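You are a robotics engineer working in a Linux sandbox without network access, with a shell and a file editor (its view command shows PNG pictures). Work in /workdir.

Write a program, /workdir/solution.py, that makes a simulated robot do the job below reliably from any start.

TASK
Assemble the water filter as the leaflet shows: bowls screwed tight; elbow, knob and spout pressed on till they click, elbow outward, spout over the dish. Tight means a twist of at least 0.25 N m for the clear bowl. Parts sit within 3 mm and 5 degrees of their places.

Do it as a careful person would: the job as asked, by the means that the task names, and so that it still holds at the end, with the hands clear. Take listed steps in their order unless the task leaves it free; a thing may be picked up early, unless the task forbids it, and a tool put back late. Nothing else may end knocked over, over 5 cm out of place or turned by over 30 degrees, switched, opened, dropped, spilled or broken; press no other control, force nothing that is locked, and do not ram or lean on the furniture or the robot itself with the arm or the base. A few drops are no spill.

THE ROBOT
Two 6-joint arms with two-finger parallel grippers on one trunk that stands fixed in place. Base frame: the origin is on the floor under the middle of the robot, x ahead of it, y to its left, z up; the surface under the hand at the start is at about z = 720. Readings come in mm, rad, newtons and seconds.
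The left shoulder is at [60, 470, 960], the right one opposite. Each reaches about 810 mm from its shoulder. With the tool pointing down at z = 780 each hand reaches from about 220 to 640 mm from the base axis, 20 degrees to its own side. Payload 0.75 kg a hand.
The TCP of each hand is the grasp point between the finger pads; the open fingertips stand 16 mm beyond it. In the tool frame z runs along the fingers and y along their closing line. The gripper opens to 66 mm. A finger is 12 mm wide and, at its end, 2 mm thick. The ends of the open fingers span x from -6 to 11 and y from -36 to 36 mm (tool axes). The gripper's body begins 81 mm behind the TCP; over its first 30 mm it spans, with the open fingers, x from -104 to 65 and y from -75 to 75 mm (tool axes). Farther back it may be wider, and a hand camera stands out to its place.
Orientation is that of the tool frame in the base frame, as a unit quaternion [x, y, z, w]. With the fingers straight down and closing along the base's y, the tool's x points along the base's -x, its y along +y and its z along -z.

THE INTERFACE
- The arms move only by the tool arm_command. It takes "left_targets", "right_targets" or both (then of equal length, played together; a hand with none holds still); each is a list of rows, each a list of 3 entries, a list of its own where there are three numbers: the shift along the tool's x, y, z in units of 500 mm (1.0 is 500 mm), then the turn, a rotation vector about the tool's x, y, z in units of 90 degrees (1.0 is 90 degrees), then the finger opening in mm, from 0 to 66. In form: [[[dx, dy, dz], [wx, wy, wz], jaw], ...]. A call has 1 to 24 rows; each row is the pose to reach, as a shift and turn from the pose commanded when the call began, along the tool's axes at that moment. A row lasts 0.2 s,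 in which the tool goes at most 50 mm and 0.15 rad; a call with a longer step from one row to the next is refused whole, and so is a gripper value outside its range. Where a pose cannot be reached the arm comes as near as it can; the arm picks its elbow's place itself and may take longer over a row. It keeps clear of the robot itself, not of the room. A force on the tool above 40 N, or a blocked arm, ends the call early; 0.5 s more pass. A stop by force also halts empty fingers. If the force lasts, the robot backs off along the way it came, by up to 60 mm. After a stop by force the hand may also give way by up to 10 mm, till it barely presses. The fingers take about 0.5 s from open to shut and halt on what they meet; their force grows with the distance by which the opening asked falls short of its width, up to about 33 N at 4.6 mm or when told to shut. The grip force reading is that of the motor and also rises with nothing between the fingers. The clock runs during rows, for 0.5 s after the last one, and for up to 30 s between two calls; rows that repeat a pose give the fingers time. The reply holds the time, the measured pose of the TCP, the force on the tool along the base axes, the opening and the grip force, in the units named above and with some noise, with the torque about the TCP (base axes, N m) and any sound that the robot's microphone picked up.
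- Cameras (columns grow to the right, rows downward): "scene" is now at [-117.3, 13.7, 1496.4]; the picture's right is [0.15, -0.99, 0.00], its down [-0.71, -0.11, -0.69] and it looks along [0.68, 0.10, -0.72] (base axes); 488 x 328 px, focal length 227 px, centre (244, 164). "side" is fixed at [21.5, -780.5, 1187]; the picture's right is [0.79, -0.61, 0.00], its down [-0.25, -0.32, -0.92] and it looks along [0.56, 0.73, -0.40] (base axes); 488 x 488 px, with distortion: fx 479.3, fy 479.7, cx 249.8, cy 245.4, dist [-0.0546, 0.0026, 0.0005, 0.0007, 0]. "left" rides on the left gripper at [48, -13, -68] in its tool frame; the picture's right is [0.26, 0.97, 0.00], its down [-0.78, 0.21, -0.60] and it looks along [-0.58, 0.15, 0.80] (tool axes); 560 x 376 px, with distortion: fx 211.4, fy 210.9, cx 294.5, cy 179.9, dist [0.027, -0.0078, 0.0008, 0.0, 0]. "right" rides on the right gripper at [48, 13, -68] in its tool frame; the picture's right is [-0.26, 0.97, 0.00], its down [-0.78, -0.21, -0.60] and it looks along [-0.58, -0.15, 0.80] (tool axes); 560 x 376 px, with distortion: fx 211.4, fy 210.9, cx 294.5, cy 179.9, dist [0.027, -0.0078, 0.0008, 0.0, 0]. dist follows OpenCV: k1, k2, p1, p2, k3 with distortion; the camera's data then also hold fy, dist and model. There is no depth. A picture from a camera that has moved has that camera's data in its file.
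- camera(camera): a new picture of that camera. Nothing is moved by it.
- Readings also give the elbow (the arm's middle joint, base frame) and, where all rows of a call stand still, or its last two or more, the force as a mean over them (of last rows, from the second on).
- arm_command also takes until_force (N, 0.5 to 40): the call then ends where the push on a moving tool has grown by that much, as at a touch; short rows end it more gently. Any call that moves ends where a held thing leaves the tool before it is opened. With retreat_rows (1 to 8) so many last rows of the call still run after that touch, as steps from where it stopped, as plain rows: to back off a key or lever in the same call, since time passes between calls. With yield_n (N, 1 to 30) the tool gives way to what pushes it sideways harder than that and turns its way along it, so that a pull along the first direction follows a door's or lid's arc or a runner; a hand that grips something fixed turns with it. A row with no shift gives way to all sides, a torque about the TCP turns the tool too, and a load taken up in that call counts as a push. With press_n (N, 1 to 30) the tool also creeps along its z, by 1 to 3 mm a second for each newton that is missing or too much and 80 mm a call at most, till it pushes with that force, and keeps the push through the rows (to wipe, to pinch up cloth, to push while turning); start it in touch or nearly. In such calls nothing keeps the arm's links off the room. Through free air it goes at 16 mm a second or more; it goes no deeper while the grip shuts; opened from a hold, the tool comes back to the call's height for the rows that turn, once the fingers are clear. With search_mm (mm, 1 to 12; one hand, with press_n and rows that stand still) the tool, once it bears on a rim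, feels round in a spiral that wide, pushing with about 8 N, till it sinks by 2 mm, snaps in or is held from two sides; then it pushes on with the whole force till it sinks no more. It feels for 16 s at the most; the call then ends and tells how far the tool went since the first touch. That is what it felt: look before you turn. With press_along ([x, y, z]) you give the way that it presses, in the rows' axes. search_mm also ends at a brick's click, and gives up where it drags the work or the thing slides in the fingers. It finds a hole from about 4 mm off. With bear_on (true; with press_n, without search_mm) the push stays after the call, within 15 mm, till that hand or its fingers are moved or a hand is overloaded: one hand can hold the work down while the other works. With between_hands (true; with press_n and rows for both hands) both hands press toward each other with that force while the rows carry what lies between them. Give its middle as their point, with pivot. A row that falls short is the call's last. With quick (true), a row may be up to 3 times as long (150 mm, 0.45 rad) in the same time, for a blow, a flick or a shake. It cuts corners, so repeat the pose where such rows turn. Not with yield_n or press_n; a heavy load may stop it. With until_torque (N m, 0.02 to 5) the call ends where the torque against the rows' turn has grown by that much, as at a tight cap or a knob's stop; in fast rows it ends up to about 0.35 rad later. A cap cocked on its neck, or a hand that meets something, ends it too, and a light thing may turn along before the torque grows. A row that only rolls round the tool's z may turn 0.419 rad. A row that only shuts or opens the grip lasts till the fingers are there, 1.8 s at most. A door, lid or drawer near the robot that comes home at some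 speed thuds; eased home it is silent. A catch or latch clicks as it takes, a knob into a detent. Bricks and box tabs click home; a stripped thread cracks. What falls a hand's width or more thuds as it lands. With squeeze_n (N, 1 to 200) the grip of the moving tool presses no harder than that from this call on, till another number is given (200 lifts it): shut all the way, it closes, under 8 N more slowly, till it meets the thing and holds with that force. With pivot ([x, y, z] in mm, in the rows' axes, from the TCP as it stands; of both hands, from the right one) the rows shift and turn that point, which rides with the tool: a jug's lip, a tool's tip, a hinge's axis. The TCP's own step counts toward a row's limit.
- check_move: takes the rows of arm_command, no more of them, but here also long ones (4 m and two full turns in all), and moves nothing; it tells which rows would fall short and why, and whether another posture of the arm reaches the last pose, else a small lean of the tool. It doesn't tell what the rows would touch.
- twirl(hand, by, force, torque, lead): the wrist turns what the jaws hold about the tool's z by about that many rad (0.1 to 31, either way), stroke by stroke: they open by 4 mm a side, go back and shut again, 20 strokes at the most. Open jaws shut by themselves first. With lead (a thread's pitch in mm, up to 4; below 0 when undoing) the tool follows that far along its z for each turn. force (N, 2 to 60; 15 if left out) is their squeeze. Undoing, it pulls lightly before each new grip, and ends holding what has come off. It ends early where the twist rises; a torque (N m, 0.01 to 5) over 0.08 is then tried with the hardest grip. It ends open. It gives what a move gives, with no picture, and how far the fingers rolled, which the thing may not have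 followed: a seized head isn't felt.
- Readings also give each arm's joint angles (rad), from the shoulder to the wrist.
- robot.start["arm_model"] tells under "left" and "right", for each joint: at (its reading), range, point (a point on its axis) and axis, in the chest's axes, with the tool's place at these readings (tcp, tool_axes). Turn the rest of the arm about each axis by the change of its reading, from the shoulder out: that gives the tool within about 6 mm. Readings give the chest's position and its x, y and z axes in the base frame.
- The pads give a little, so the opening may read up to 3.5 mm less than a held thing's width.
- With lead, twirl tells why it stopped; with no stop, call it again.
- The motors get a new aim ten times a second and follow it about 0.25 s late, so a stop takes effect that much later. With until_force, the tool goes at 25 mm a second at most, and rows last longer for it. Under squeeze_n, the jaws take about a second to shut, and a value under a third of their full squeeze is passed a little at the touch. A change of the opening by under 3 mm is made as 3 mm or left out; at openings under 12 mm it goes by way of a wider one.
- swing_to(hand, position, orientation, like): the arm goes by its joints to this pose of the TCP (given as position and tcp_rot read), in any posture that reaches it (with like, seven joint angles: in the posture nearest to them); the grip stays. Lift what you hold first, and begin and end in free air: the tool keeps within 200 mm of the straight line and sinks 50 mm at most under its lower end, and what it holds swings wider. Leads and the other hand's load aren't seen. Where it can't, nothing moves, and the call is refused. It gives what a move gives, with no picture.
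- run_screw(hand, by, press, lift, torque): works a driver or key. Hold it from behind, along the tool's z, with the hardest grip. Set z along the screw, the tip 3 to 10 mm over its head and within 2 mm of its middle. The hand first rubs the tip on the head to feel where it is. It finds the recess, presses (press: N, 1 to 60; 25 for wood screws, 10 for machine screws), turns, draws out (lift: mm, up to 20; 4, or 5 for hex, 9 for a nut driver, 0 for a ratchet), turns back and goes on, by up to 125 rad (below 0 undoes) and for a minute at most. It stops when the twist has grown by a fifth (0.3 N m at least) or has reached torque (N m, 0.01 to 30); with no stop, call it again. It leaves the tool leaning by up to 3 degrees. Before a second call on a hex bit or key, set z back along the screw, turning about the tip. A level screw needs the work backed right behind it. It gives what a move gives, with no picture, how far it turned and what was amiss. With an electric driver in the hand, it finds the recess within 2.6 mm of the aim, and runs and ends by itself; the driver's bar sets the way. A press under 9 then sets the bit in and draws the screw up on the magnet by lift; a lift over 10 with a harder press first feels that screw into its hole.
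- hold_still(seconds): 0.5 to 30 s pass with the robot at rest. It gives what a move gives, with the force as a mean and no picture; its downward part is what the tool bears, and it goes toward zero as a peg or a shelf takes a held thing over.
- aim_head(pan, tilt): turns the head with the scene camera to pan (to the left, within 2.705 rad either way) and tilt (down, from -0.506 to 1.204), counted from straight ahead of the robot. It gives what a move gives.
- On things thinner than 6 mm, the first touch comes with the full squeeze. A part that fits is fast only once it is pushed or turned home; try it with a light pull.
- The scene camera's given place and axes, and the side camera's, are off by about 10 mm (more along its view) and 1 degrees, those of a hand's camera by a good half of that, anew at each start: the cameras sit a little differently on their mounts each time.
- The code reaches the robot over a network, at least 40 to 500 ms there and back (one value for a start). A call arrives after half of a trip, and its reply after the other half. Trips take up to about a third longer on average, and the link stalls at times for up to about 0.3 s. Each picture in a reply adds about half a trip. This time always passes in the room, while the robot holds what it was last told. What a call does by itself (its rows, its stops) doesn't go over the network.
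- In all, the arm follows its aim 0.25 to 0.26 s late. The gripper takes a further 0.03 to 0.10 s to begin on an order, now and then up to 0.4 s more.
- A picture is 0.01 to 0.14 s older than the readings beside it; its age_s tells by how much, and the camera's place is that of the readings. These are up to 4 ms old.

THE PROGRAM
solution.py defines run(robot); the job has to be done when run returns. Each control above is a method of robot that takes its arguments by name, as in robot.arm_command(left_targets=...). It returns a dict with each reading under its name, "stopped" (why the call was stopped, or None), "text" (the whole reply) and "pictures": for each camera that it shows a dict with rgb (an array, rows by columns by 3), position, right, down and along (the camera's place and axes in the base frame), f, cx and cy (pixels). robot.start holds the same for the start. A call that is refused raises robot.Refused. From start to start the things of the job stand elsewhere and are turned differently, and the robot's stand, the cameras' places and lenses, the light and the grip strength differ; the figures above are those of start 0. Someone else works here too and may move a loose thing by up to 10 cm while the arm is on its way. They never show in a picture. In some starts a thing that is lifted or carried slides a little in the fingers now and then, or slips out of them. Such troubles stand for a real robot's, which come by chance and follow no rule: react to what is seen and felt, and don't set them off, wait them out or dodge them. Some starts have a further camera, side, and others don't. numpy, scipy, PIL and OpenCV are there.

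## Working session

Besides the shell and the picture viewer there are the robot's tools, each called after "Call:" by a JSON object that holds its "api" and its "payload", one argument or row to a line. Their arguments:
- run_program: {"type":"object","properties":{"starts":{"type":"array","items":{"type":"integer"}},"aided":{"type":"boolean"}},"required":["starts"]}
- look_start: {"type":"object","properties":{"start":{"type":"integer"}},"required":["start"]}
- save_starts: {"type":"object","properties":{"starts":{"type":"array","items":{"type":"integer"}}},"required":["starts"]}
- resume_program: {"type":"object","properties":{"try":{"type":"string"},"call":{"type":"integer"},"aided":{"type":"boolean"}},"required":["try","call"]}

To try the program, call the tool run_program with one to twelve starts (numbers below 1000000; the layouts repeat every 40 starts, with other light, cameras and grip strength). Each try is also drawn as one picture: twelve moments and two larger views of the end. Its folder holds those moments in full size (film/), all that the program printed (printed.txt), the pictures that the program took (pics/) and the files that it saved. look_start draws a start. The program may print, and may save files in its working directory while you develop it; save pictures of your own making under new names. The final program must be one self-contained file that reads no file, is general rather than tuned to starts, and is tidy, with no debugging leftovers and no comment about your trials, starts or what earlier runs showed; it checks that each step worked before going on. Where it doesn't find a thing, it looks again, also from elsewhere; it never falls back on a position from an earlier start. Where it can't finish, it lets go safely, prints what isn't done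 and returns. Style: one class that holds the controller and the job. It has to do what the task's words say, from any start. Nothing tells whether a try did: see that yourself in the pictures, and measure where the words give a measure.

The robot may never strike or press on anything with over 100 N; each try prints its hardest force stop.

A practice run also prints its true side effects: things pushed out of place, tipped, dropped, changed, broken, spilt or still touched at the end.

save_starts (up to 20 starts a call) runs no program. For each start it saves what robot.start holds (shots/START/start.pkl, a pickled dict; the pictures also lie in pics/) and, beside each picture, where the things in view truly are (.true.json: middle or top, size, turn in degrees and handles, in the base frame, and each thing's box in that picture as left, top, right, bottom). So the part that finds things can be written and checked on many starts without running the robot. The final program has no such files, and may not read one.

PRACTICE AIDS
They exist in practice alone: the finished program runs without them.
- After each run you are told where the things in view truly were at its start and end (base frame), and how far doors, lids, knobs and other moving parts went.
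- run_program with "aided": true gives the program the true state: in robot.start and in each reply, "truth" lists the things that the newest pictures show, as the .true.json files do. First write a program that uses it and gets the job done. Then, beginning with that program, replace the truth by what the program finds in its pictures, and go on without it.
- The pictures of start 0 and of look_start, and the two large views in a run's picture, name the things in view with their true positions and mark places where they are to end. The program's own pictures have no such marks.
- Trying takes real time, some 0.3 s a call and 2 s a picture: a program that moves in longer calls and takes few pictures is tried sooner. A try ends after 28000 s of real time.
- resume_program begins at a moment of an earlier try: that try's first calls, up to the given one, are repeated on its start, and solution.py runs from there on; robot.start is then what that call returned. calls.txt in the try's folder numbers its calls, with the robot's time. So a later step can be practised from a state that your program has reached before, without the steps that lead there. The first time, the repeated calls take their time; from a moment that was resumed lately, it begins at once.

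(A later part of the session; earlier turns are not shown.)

```bash
cd /workdir && ls dev dev/src tmp | head -150 && wc -l dev/src/*.py
```

```text
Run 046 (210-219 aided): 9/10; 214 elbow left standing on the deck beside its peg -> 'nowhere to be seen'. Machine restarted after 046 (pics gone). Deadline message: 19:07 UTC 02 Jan
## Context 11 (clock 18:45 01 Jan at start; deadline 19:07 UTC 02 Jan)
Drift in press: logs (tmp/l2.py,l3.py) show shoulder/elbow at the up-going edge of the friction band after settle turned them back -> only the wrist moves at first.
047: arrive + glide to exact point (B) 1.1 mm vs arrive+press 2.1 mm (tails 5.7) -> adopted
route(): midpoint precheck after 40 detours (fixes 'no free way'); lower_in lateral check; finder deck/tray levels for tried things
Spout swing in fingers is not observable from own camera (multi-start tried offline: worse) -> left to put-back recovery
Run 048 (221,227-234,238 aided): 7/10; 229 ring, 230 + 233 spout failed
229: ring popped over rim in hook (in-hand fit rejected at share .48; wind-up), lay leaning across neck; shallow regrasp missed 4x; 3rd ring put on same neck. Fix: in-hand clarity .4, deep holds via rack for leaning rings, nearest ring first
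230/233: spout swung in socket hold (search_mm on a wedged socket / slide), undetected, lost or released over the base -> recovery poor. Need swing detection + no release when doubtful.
dev:
__pycache__
ba.py
build.py
calib_base.py
calib_finger.py
calib_kin.py
final.py
harness.py
idshow.py
job.py
kin.py
lagfit.py
lib.py
models.py
ov.py
pics.py
servo.py
sheet.py
show.py
src
vis.py
zoom.py

dev/src:
a_geo.py
b_vis.py
c_models.py
d_robot.py
e_find.py
f_plan.py
g_handle.py

tmp:
a.png
a.py
b.png
b1.py
b2.py
basefits.pkl
c.png
c2.py
c3.py
c4.py
cl.py
cov.py
crops.py
drop_stub.py
e1.py
e10a.py
e10b.py
e10c.py
e10d.py
e10e.py
e10f.py
e2.py
e3.py
e4.py
e7a.py
e7b.py
e7c.py
e7d.py
e80.py
e81.py
e9a.py
e9b.py
e9c.py
e9d.py
ed.py
f1.py
f2.py
f3.py
final.py
found40.pkl
found43.pkl
found44.pkl
found49.pkl
found50.pkl
found55.pkl
found58.pkl
found59.pkl
found61.pkl
found69.pkl
found71.pkl
found78.pkl
g1.py
g2.py
h1.py
h2.py
held.pkl
i1.py
k1.py
l1.py
l2.py
l3.py
l4.py
lg.sh
m1.py
mos.py
p1.py
p2.py
p3.py
p4.py
p5.py
p6.py
p7.py
p8.py
probe.pkl
q1.py
q2.py
q3.py
r1.py
rings.pkl
s.png
s1.png
sides0.png
sides1.png
sp1.py
sp2.py
sp3.py
spouts.pkl
truth.py
v1.py
whole_stub.py
y0.py
y1.py
y2.pkl
y2.py
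y3.py
y4.py
y5.py
z.py
   162 dev/src/a_geo.py
   328 dev/src/b_vis.py
   235 dev/src/c_models.py
   333 dev/src/d_robot.py
    99 dev/src/e_find.py
   315 dev/src/f_plan.py
   455 dev/src/g_handle.py
  1927 total
```

```bash
cd /workdir && cat dev/src/g_handle.py
```

```text
    # ------------------------------------------------------------ taking and putting

    def screens(self, thing):
        """The shapes that may hide a thing, or the base, from a camera."""
        near = [(other.kind.form, other.pose) for other in self.things
                if other is not thing and other.pose is not None and other.name != 'ring']
        return near + ([(BASE.form, self.base)] if thing else [])

    def refit(self, views, thing, guess, mm, degrees, reaches):
        """Fits a resting thing that may be off by mm sideways and upward, and by degrees of tilt and yaw."""
        known = belief(np.repeat(mm, (2, 1)), np.repeat(degrees, (2, 1)), inv(guess) @ shift(guess[:3, 3]))
        return fit(views, thing.kind.form, guess, known, reaches, self.screens(thing))

    def grip(self, move):
        """Looks at a thing from ever closer and grips it."""
        arm, thing, hold = move.arm, move.thing, move.grip
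        arm.jaw, thing.in_doubt = opening_for(move.width), True
        height, tilt = dict(spout=(1.3, 1), elbow=(1.5, 4), ring=(4, 4)).get(thing.name, (1.5, 1.5))
        self.travel(arm, self.solve(arm, thing.pose @ hold @ shift(-STAND_OFF * Z)))
        for back, slide, reaches in ((25, 10, (14, 8, 5, 3, 2)), (0, 3, (6, 3, 2))):
            view = self.look(arm)
            result = self.refit([view], thing, thing.pose, (slide if thing.seat is None else 1.5, height), (tilt, slide), reaches)
            self.note('close', thing.name, result.share, result.count, untwist(inv(thing.pose) @ result.pose) * [1, 1, 1, 57, 57, 57], view=view, fits=[result])
            if result.share < thing.kind.clarity:
                raise Trouble(f'the {thing.name} is not where it was')
            thing.pose = result.pose
            if back:
                self.glide(arm, thing.pose @ hold @ shift(-back * Z))
        goal = thing.pose @ hold
        too_low = max(TABLE + 1 - carry(goal, hand_balls(arm.side, arm.jaw)[:, :3])[:, 2].min(), 0)
        goal[2, 3] += too_low
        try:
            self.arrive(arm, goal, 8 * Z, goal[:3, 2], 0.9)
        except OutOfReach:
            if norm((self.tool(arm) - goal)[:3, 3]) > move.width / 3:
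                raise
        if too_low > 2:
            self.press(arm, 1, 4)
        self.set_jaw(arm, 0, squeeze_n=200)
        self.note('gripped', self.reading(arm, 'width'), self.reading(arm, 'grasp_force'))
        if not max(move.width - 7, 1.5) < self.reading(arm, 'width') < move.width + 1.8:
            raise Trouble(f'the fingers missed the {thing.name}')
        pose = inv(self.tool(arm)) @ thing.pose
        pose[1, 3] -= carry(pose @ hold, PAD)[1]
        arm.load = NS(thing=thing, pose=pose, width=move.width, origin=thing.pose)

    def check_load(self, arm):
        """Sees how the load sits between the pads, where it may have slid or swung."""
        load, view = arm.load, self.look(arm)
        if not max(load.width - 7, 1.5) < view.width < load.width + 4:
            raise Trouble(f'the {load.thing.name} has slipped')
        guess, pads, kind = view.tool @ load.pose, inv(load.pose) @ shift(PAD), load.thing.kind
        if load.thing.name == 'spout' and load.thing.seat is not None:
            result = fit_arc([view], kind.form, guess, 14)
            seen = result.merit > 0.25
        else:
            mm, degrees = ((2, 0.4, 2), (2, 3, 1.5)) if load.thing.name == 'spout' else ((3, 0.4, 3), (1.5, 5, 1.5))
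            results = [fit([view], kind.form, guess, belief(mm, degrees, pads), reaches)
                       for reaches in ((4, 3, 2), (16, 9, 5, 3, 2))]
            result = max(results, key=lambda result: result.count)
            seen = result.share > kind.clarity
        self.note('held', load.thing.name, result.share, result.count, untwist(inv(guess) @ result.pose) * [1, 1, 1, 57, 57, 57], self.reading(arm, 'width'), view=view, fits=[result])
        if seen:
            load.pose = inv(view.tool) @ result.pose
        load.thing.pose = view.tool @ load.pose
        return view

    def track_base(self, *views):
        """Follows the base, which slides under a light push, and all that sits on it. Returns its pose as the views have it."""
        result = fit(views, BASE.form, self.base, belief((4, 4, 2), (0.4, 0.4, 0.8)), (10, 6, 3, 2), self.screens(None))
        in_sight = sum(len(edges.points) for edges in result.edges)
        if len(views) == 1 and (in_sight < 25 or in_sight < 90 and 0.25 < result.share < 0.7):
            self.note('weak base', in_sight, result.share)
            return self.base
        if result.share < 0.7:
            starts = [*self.base @ shift(circle(16, 0, 6))] + ([self.spot_base(views)] if len(views) > 1 else [])
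            results = [fit(views, BASE.form, start, belief((15, 15, 2), (0.4, 0.4, 4)), (24, 16, 10, 6, 3, 2), self.screens(None)) for start in starts]
            result = max([result] + [other for other in results if other.count > 35], key=lambda result: result.merit)
        self.note('base', result.share, result.count, untwist(inv(self.base) @ result.pose) * [1, 1, 1, 57, 57, 57], view=views[0], fits=[result])
        if result.share < 0.5:
            raise Trouble('the base is not where it was')
        before, self.base = self.base, shift([*result.pose[:2, 3], TABLE]) @ spin(2, yaw_of(result.pose))
        for thing in self.things:
            if thing.seat is not None:
                thing.pose = self.base @ inv(before) @ thing.pose
        return result.pose

    def hover(self, move):
        """Brings the load over where it is to go, and returns the tool pose that would put it there."""
        arm, kind, to_seat = move.arm, move.thing.kind, move.stopover is None
        place = self.base @ move.seat if to_seat else move.stopover
        if kind.symmetric or to_seat and move.thing.name == 'spout':
            place = frame(place[:3, 3], place[:3, 2], (move.put @ arm.load.pose)[:3, 0])
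        seat, above = inv(self.base) @ place, shift((kind.rise if to_seat else LIFT) * Z)
        self.travel(arm, self.solve(arm, above @ place @ inv(arm.load.pose)))
        view = self.check_load(arm)
        goal = (self.track_base(view) @ seat if to_seat else place) @ inv(arm.load.pose)
        self.glide(arm, above @ goal)
        return goal

    def back_off(self, arm, way):
        self.glide(arm, shift(way) @ self.tool(arm))
        self.swing(arm, self.joints(arm))

    def release(self, arm):
        load, arm.load = arm.load, None
        load.thing.pose = self.tool(arm) @ load.pose
        self.set_jaw(arm, opening_for(load.width))
        self.back_off(arm, -STAND_OFF * self.tool(arm)[:3, 2])

    def set_down(self, arm, goal):
        """Lowers the load till it bears, and lets go."""
        self.arrive(arm, shift(8 * Z) @ goal, arm.load.pose[:3, 3], -Z, 2)
        self.press(arm, 4, 7)
        self.release(arm)

    def lower_in(self, move):
        """Lowers the load into its seat or onto its peg, feeling round for it if it stops on the rim."""
        arm, kind = move.arm, move.thing.kind
        wedges, entered = move.thing.name == 'spout', kind.drop + max(kind.mouth / 2, 4)

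        def offset():
            self.note('lowered', move.thing.name, untwist(inv(goal @ arm.load.pose) @ self.tool(arm) @ arm.load.pose) * [1, 1, 1, 57, 57, 57], self.reading(arm, 'wrist_force'), self.reply['stopped'])
            return ((self.tool(arm) - goal) @ arm.load.pose)[:3, 3]

        for _ in range(3):
            goal = self.hover(move)
            self.arrive(arm, shift((kind.mouth + 7) * Z) @ goal, arm.load.pose[:3, 3], -Z)
            self.glide(arm, shift((kind.mouth - 3) * Z - offset()) @ self.tool(arm), 4)
            self.press(arm, 4, 9 if wedges else 6)
            if entered < offset()[2] < kind.mouth + 14:
                self.press(arm, 4, 7, search_mm=4)
            if wedges and offset()[2] < entered + 2:
                self.rock(arm, carry(arm.load.pose, 7 * Z))
            if offset()[2] < entered and norm(offset()[:2]) < 10:
                return
            self.back_off(arm, (kind.rise - offset()[2]) * Z)
        raise Blocked(f'the {move.thing.name} does not go into its seat')

    def shove(self, things):
        """Pushes one of these parts out of a place where no hand can take it."""
        for thing in things:
            thing.in_doubt = True
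        for shove in filter(None, map(self.plan_shove, things)):
            arm, start, way = shove.arm, shove.start, shove.way
            self.note('shove', shove.thing.name, arm.name, shove.cost, start[:3, 3], way)
            arm.jaw = opening_for(0)
            self.travel(arm, self.solve(arm, start @ shift(-STAND_OFF * Z)))
            self.arrive(arm, start, TIP, start[:3, 2], 2)
            self.glide(arm, shift(way) @ start, 8, until_force=12)
            shove.thing.pose = shift(way) @ shove.thing.pose
            self.back_off(arm, -10 * unit(way) - STAND_OFF * start[:3, 2])
            return
        raise Trouble(f'no hand can bring the {things[0].name} to its seat')

    # ------------------------------------------------------------ the joints of the filter

    def hook_ring(self, move):
        """Hooks the ring's far side over the neck, draws it snug, levels it and lets it fall."""
        arm, goal = move.arm, self.hover(move)
        centre = (goal @ arm.load.pose)[:3, 3]
        held = unit((carry(goal, PAD) - centre) * [1, 1, 0])
        far = frame(centre - 25 * held, Z, held)
        stages = [far @ shift([-slack, 0, NECK_TOP - DECK + height]) @ spin(1, -tilt) @ inv(far) @ goal
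                  for tilt, height, slack in ((HOOK, 5, 2.5), (HOOK, -4.5, 2.5), (HOOK, -4.5, -3), (0.62 * HOOK, -4.3, -4))]
        self.arrive(arm, stages[0], arm.load.pose[:3, 3], -Z)
        for stage in stages[1:]:
            self.glide(arm, stage, 3)
            self.note('hook', untwist(inv(far) @ self.tool(arm) @ inv(goal) @ far) * [1, 1, 1, 57, 57, 57] - [0, 0, NECK_TOP - DECK, 0, 0, 0], self.reading(arm, 'wrist_force'))
        self.relax(arm)
        arm.load = None
        self.set_jaw(arm, 16)
        self.work_loose(arm)
        self.back_off(arm, 20 * Z)

    def work_loose(self, arm):
        """Raises the fingers off a ring. If one is pinched between ring and neck, the hand stays behind and is rocked till it is free."""
        start = self.tool(arm)
        for attempt in range(7):
            self.glide(arm, shift(20 * Z) @ start)
            self.note('raised', (self.tool(arm) - start)[:3, 3], self.reading(arm, 'wrist_force'))
            if self.tool(arm)[2, 3] > start[2, 3] + 12 and self.reading(arm, 'wrist_force')[2] > -4 - attempt / 3:
                return
            poses = links(arm.root, arm.aim)[-1] @ shift(TIP) @ spin(1, 0.25 * np.sin(np.linspace(0, 2 * np.pi, 17)[1:])) @ shift(-TIP)
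            self.send(arm, joints_for(arm.root, poses))
            self.note('rocked', (self.tool(arm) - start)[:3, 3], self.reading(arm, 'wrist_force'))
            self.relax(arm)
        raise Trouble('a finger is caught in the ring')

    def wipe_ring(self, ring, pose):
        """Wipes the high side of a cocked ring off the neck's rim with the shut fingertips."""
        out = unit(-pose[:3, 2] * [1, 1, 0])
        spot = frame(ring.pose[:3, 3] + 25.5 * out + (NECK_TOP - DECK + 8) * Z, Z, out)
        lean, aside, roll = np.radians(mesh((-10, 0, 10, 20, 30), (-30, -15, 0, 15, 30), (0, 180)))
        poses = spot @ spin(0, aside) @ pointing(np.zeros(3), 0, lean, roll) @ shift(-TIP)
        arm, tool = self.best_pose(poses, 3 * np.abs(aside) + 6 * np.abs(lean - 0.1), 0, ring)
        arm.jaw, base = 0.0, self.base
        self.travel(arm, self.solve(arm, shift(30 * Z) @ tool))
        self.arrive(arm, self.track_base(self.look(arm)) @ inv(base) @ tool, TIP, -Z)
        self.press(arm, 3, 4)
        self.note('wipe', carry(inv(spot) @ self.tool(arm), TIP), self.reading(arm, 'wrist_force'))
        self.press(arm, 3, 8, aside=6 * out)
        self.note('wipe', carry(inv(spot) @ self.tool(arm), TIP), self.reading(arm, 'wrist_force'))
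        self.back_off(arm, LIFT * Z + 4 * out)

    def press_home(self, thing):
        """Takes a part that stands on its peg, turns it toward its place and, once there, presses it on."""
        move = self.plan_turn(thing)
        self.note('turn', move.arm.name, move.cost, np.degrees(move.yaws[[0, -1]]), np.degrees(angle((thing.pose @ move.grip)[:3, 2], -Z)), move.arrives)
        self.grip(move)
        arm, load = move.arm, move.arm.load
        load.origin, eased = None, shift((thing.pose[2, 3] - TABLE - DECK + 3) * Z)
        if not (thing.pressed and abs(move.yaws[0]) < 0.06):
            yaws = spin(2, np.linspace(*move.yaws[[0, -1]], 5 * len(move.yaws)))
            self.follow(arm, self.solve(arm, eased @ self.base @ thing.seat @ yaws @ inv(load.pose)), 10)
            for look in range(3 * move.arrives):
                seat = self.track_base(self.check_load(arm)) @ thing.seat @ yaws[-1]
                if look and abs(yaw_of(inv(seat) @ thing.pose)) < np.radians(1.5):
                    break
                self.settle(arm, eased @ seat @ inv(load.pose), PAD, Z, 1.2)
        if move.arrives:
            self.press(arm, 4, 4)
            self.note('lowered', thing.name, untwist(inv(self.base @ thing.seat) @ self.tool(arm) @ load.pose) * [1, 1, 1, 57, 57, 57], self.reading(arm, 'wrist_force'))
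            thing.fast, thing.pressed = self.push_till_click(arm, load.pose[:3, 3]), thing.name == 'spout'
        self.release(arm)
        thing.in_doubt = False

    def screw(self, bowl):
        """Runs a bowl down its thread, stroke by stroke, and tightens it. The light grip slips at the thread's end."""
        arm, stroke = self.stroke_for(bowl)
        arm.jaw, turned = 66.0, 0.0
        self.travel(arm, self.solve(arm, shift(35 * Z) @ self.base @ bowl.seat @ stroke[0]))
        sinking = shift(np.outer(np.linspace(0, 1 + PITCH * len(stroke) / 36, len(stroke)), -Z))
        while turned < 5:
            seat = self.track_base(self.look(arm)) @ bowl.seat
            self.glide(arm, seat @ stroke[0], 8)
            self.settle(arm, seat @ stroke[0], 8 * Z, Z, 1.2)
            self.set_jaw(arm, 0, squeeze_n=12)
            if not 45 < self.reading(arm, 'width') < 56:
                self.set_jaw(arm, 66)
                break
            stopped = self.follow(arm, self.solve(arm, seat @ sinking @ stroke)[1:], until_torque=0.14)
            count = norm(untwist(inv(seat @ stroke) @ self.tool(arm))[:, 3:]).argmin()
            turned += max(count, 1) / 36
            self.note('stroke', turned, self.twist_felt(arm), self.reading(arm, 'wrist_force'), self.reading(arm, 'width'), bool(stopped))
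            bowl.fast = bool(stopped or self.twist_felt(arm) > 0.2) and self.tighten(arm)
            self.set_jaw(arm, 66)
            if bowl.fast:
                break
            self.follow(arm, self.solve(arm, seat @ stroke[count::-1]))
        self.back_off(arm, LIFT * Z)

    def tighten(self, arm):
        """Rolls the wrist on in small steps with the full grip. Tells whether the twist rose far enough."""
        self.set_jaw(arm, 0, squeeze_n=200)
        for _ in range(30):
            before = self.twist_felt(arm)
            step = np.clip(0.8 * GIVE[5] * (TIGHT + 0.06 - before), 0.002, 0.012)
            self.send(arm, np.tile(arm.aim + [0, 0, 0, 0, 0, step], (3, 1)))
            self.note('tighten', self.twist_felt(arm), self.joints(arm)[5] * 57)
            if before + self.twist_felt(arm) > 2 * TIGHT:
                return True
        return False

    def inspect(self, thing):
        """Sees how a thing lies at its seat, from several sides unless the first look is good.

        Tells whether it is in its place, and its pose if it is there at all.
        """
        kind, others, yaw = thing.kind, self.screens(thing), yaw_of(inv(self.base @ thing.seat) @ thing.pose)
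        starts, known = [UPRIGHT], belief((1, 1, 4), (1.5, 1.5, 10))
        if thing.name == 'ring':
            cocked = spin(2, AROUND[::2]) @ shift([26.5, 0, 2]) @ spin(1, 0.3) @ shift([-27, 0, -2])
            starts, known = [UPRIGHT, *cocked], belief(1, 1.5)
        elif thing.name == 'elbow':
            starts = spin(2, yaw + np.radians([0] if thing.fast else np.arange(-24, 25, 8)))
        for again in [True] if thing.name == 'spout' else [False, True]:
            away = np.add((130, 190), kind.middle[2] / 2)
            views = self.views_of(carry(thing.pose, kind.middle), 3, away=away) if again else [self.look(self.last_arm)]
            seat = self.track_base(*views) @ thing.seat
            if thing.name == 'spout':
                result = fit_arc(views, kind.form, seat @ spin(2, yaw), 180, others)
            else:
                results = [fit(views, kind.form, seat @ start, known, (6, 4, 3, 2), others) for start in starts]
                result = max(results, key=lambda result: result.merit)
            error = untwist(inv(seat) @ result.pose)
            self.note('inspect', thing.name, result.share, result.count, error * [1, 1, 1, 57, 57, 57], view=views[0], fits=[result])
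            error[2] = max(error[2], error[2] / 2)  # Nothing can lie below its seat.
            seen = result.share > kind.clarity and result.count > 15
            seated = seen and norm(error[:3]) < 2.5 and norm(error[3:5 if kind.symmetric else 6]) < np.radians(4)
            if seated or again:
                return seated, result.pose if seen else None

    # ------------------------------------------------------------ the job

    def carry_out(self, move):
        """Takes a thing and leaves it in its seat or at a stopover."""
        arm, thing = move.arm, move.thing
        self.note('move', thing.name, arm.name, move.cost, np.degrees(angle((thing.pose @ move.grip)[:3, 2], -Z)), np.degrees(angle(move.put[:3, 2], -Z)), move.width, move.stopover is None)
        thing.tried.append((arm, thing.pose @ move.grip))
        self.grip(move)
        self.glide(arm, shift(self.lift_for(thing) * Z) @ self.tool(arm))
        self.check_load(arm)
        if move.stopover is not None:
            self.set_down(arm, self.hover(move))
            thing.pose = move.stopover
        else:
            if thing.name == 'ring':
                self.hook_ring(move)
            else:
                self.lower_in(move)
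                thing.fast = thing.name in ('elbow', 'knob') and self.push_till_click(arm, arm.load.pose[:3, 3])
                self.release(arm)
            seat = self.base @ move.seat
            thing.seat, thing.pose = move.seat, seat if thing.kind.symmetric else frame(seat[:3, 3], Z, thing.pose[:3, 0])
        thing.in_doubt = False

    def finish(self, thing):
        """Works on a thing that was left in its seat. Tells whether it is done; if it has to be taken anew, it loses its seat."""
        if thing.name == 'bowl' and not thing.fast:
            self.screw(thing)
        seated, pose = self.inspect(thing)
        if thing.fast or seated and thing.name not in PRESS_FITS + ('bowl',):
            if not seated:
                print(f'The {thing.name} is fast, but does not look quite in its place.')
            return True
        if pose is None:
            thing.seat, thing.in_doubt = None, True
        elif thing.name == 'ring':
            self.wipe_ring(thing, pose)
        elif thing.name in PRESS_FITS:
            thing.pose = pose
            self.press_home(thing)
        else:
            thing.seat, thing.pose = None, pose
        return False

    def free_hands(self):
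        """Puts back what a hand still carries, and draws the hands out from among the parts."""
        for arm in self.arms:
            if arm.load and arm.load.origin is not None and self.reading(arm, 'width') > 1.5:
                goal = arm.load.origin @ inv(arm.load.pose)
                self.travel(arm, self.solve(arm, shift(LIFT * Z) @ goal))
                self.set_down(arm, goal)
            arm.load = None
            if self.tool(arm)[2, 3] < TABLE + 190:
                self.set_jaw(arm, opening_for(self.reading(arm, 'width')))
                self.back_off(arm, 15 * Z - 30 * self.tool(arm)[:3, 2])

    def review(self):
        """Looks over the table, and puts in doubt each loose part that does not show where it was."""
        views = [view for arm in self.arms for view in self.overview(arm, 1.0)]
        for thing in self.things:
            if thing.name in dict(STEPS) and thing.seat is None and thing.pose is not None:
                near = self.nearest_views(views, thing.kind.room, thing.pose)
                thing.in_doubt |= self.refit(near, thing, thing.pose, (3, 1.5), (1.5, 3), (4, 3, 2)).share < 0.42

    def recover(self, mishaps):
        """Frees the hands after a mishap, and finds the base and all that is in doubt."""
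        self.free_hands()
        self.track_base(*self.views_of(self.base[:3, 3], 3, 80, (220, 300)))
        if mishaps and isinstance(mishaps[-1], Blocked):
            self.review()
        for thing in self.things:
            if thing.in_doubt and thing.seat is None:
                self.seek(thing)
            thing.in_doubt = False

    def persist(self, attempt, *arguments):
        """Repeats an attempt till it tells of success, setting things right after each mishap."""
        mishaps = []
        for _ in range(16):
            try:
                if self.things and mishaps or any(thing.in_doubt for thing in self.things):
                    self.recover(mishaps)
                if attempt(*arguments):
                    return
                mishaps = []
            except (Trouble, self.robot.Refused) as mishap:
                self.note('trouble', mishap)
                print(f'Mishap: {mishap}.')
                mishaps.append(mishap)
                if len(mishaps) > 5:
                    break
        raise Trouble(mishaps[-1] if mishaps else 'it would not go')

    def loose(self, name):
        """The parts of a kind that are still to be fitted, as far as they can be found."""
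        things = [thing for thing in self.named(name) if thing.seat is None]
        if all(thing.pose is None for thing in things):
            self.survey(things)
        if all(thing.pose is None for thing in things):
            raise Trouble(f'the {name} is nowhere to be seen')
        return [thing for thing in things if thing.pose is not None]

    def fit_part(self, name, seat):
        """Takes a step of the leaflet one stage on. Tells whether it is done."""
        for thing in self.things:
            if thing.seat is seat:
                return self.finish(thing)
        things = self.loose(name)
        move = self.next_move(things, seat)
        if move:
            self.carry_out(move)
        else:
            self.shove(things)
        return False

    def clear_early(self, thing):
        """Moves a part that the growing filter would shut in to a roomier place, while it can still be reached."""
        if thing.pose is None or distance(BASE.room, carry(inv(self.base) @ thing.pose, thing.kind.middle)) > 130:
            return True
        cost = self.plan(thing, *self.outlook(thing)).cost
        move = self.plan(thing, *self.outlook(thing), early=True) if cost > 4.5 else None
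        if move and move.cost < cost - 1:
            self.carry_out(move)
        return True

    def prepare(self):
        """Calibrates the arms and finds all that stands on the table."""
        views = self.calibrate()
        self.things = [NS(name=name, kind=KINDS[name], pose=None, seat=None, fast=False, pressed=False, in_doubt=False, tried=[])
                       for name in [*KINDS] + 2 * ['ring', 'bowl']]
        self.survey(self.things, views)
        self.unseen = []
        return True

    def withdraw(self):
        """Sets down what a hand still carries and takes both hands clear."""
        with suppress(Trouble, self.robot.Refused):
            self.free_hands()
        for arm in self.arms:
            with suppress(Trouble, self.robot.Refused):
                self.travel(arm, arm.home)

    def assemble(self):
        """Does the leaflet's steps in their order, as far as they can be done."""
        to_do = list(STEPS)
        try:
            self.persist(self.prepare)
            for thing in self.things:
                if thing.name in MOVABLE:
                    self.persist(self.clear_early, thing)
            while to_do:
                self.persist(self.fit_part, *to_do[0])
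                to_do.pop(0)
            print('The filter is assembled.')
        except Trouble as trouble:
            print(f'Stopped: {trouble}. Not fitted: {", ".join(name for name, _ in to_do)}.')
        self.withdraw()


def run(robot):
    FilterAssembly(robot).assemble()
```

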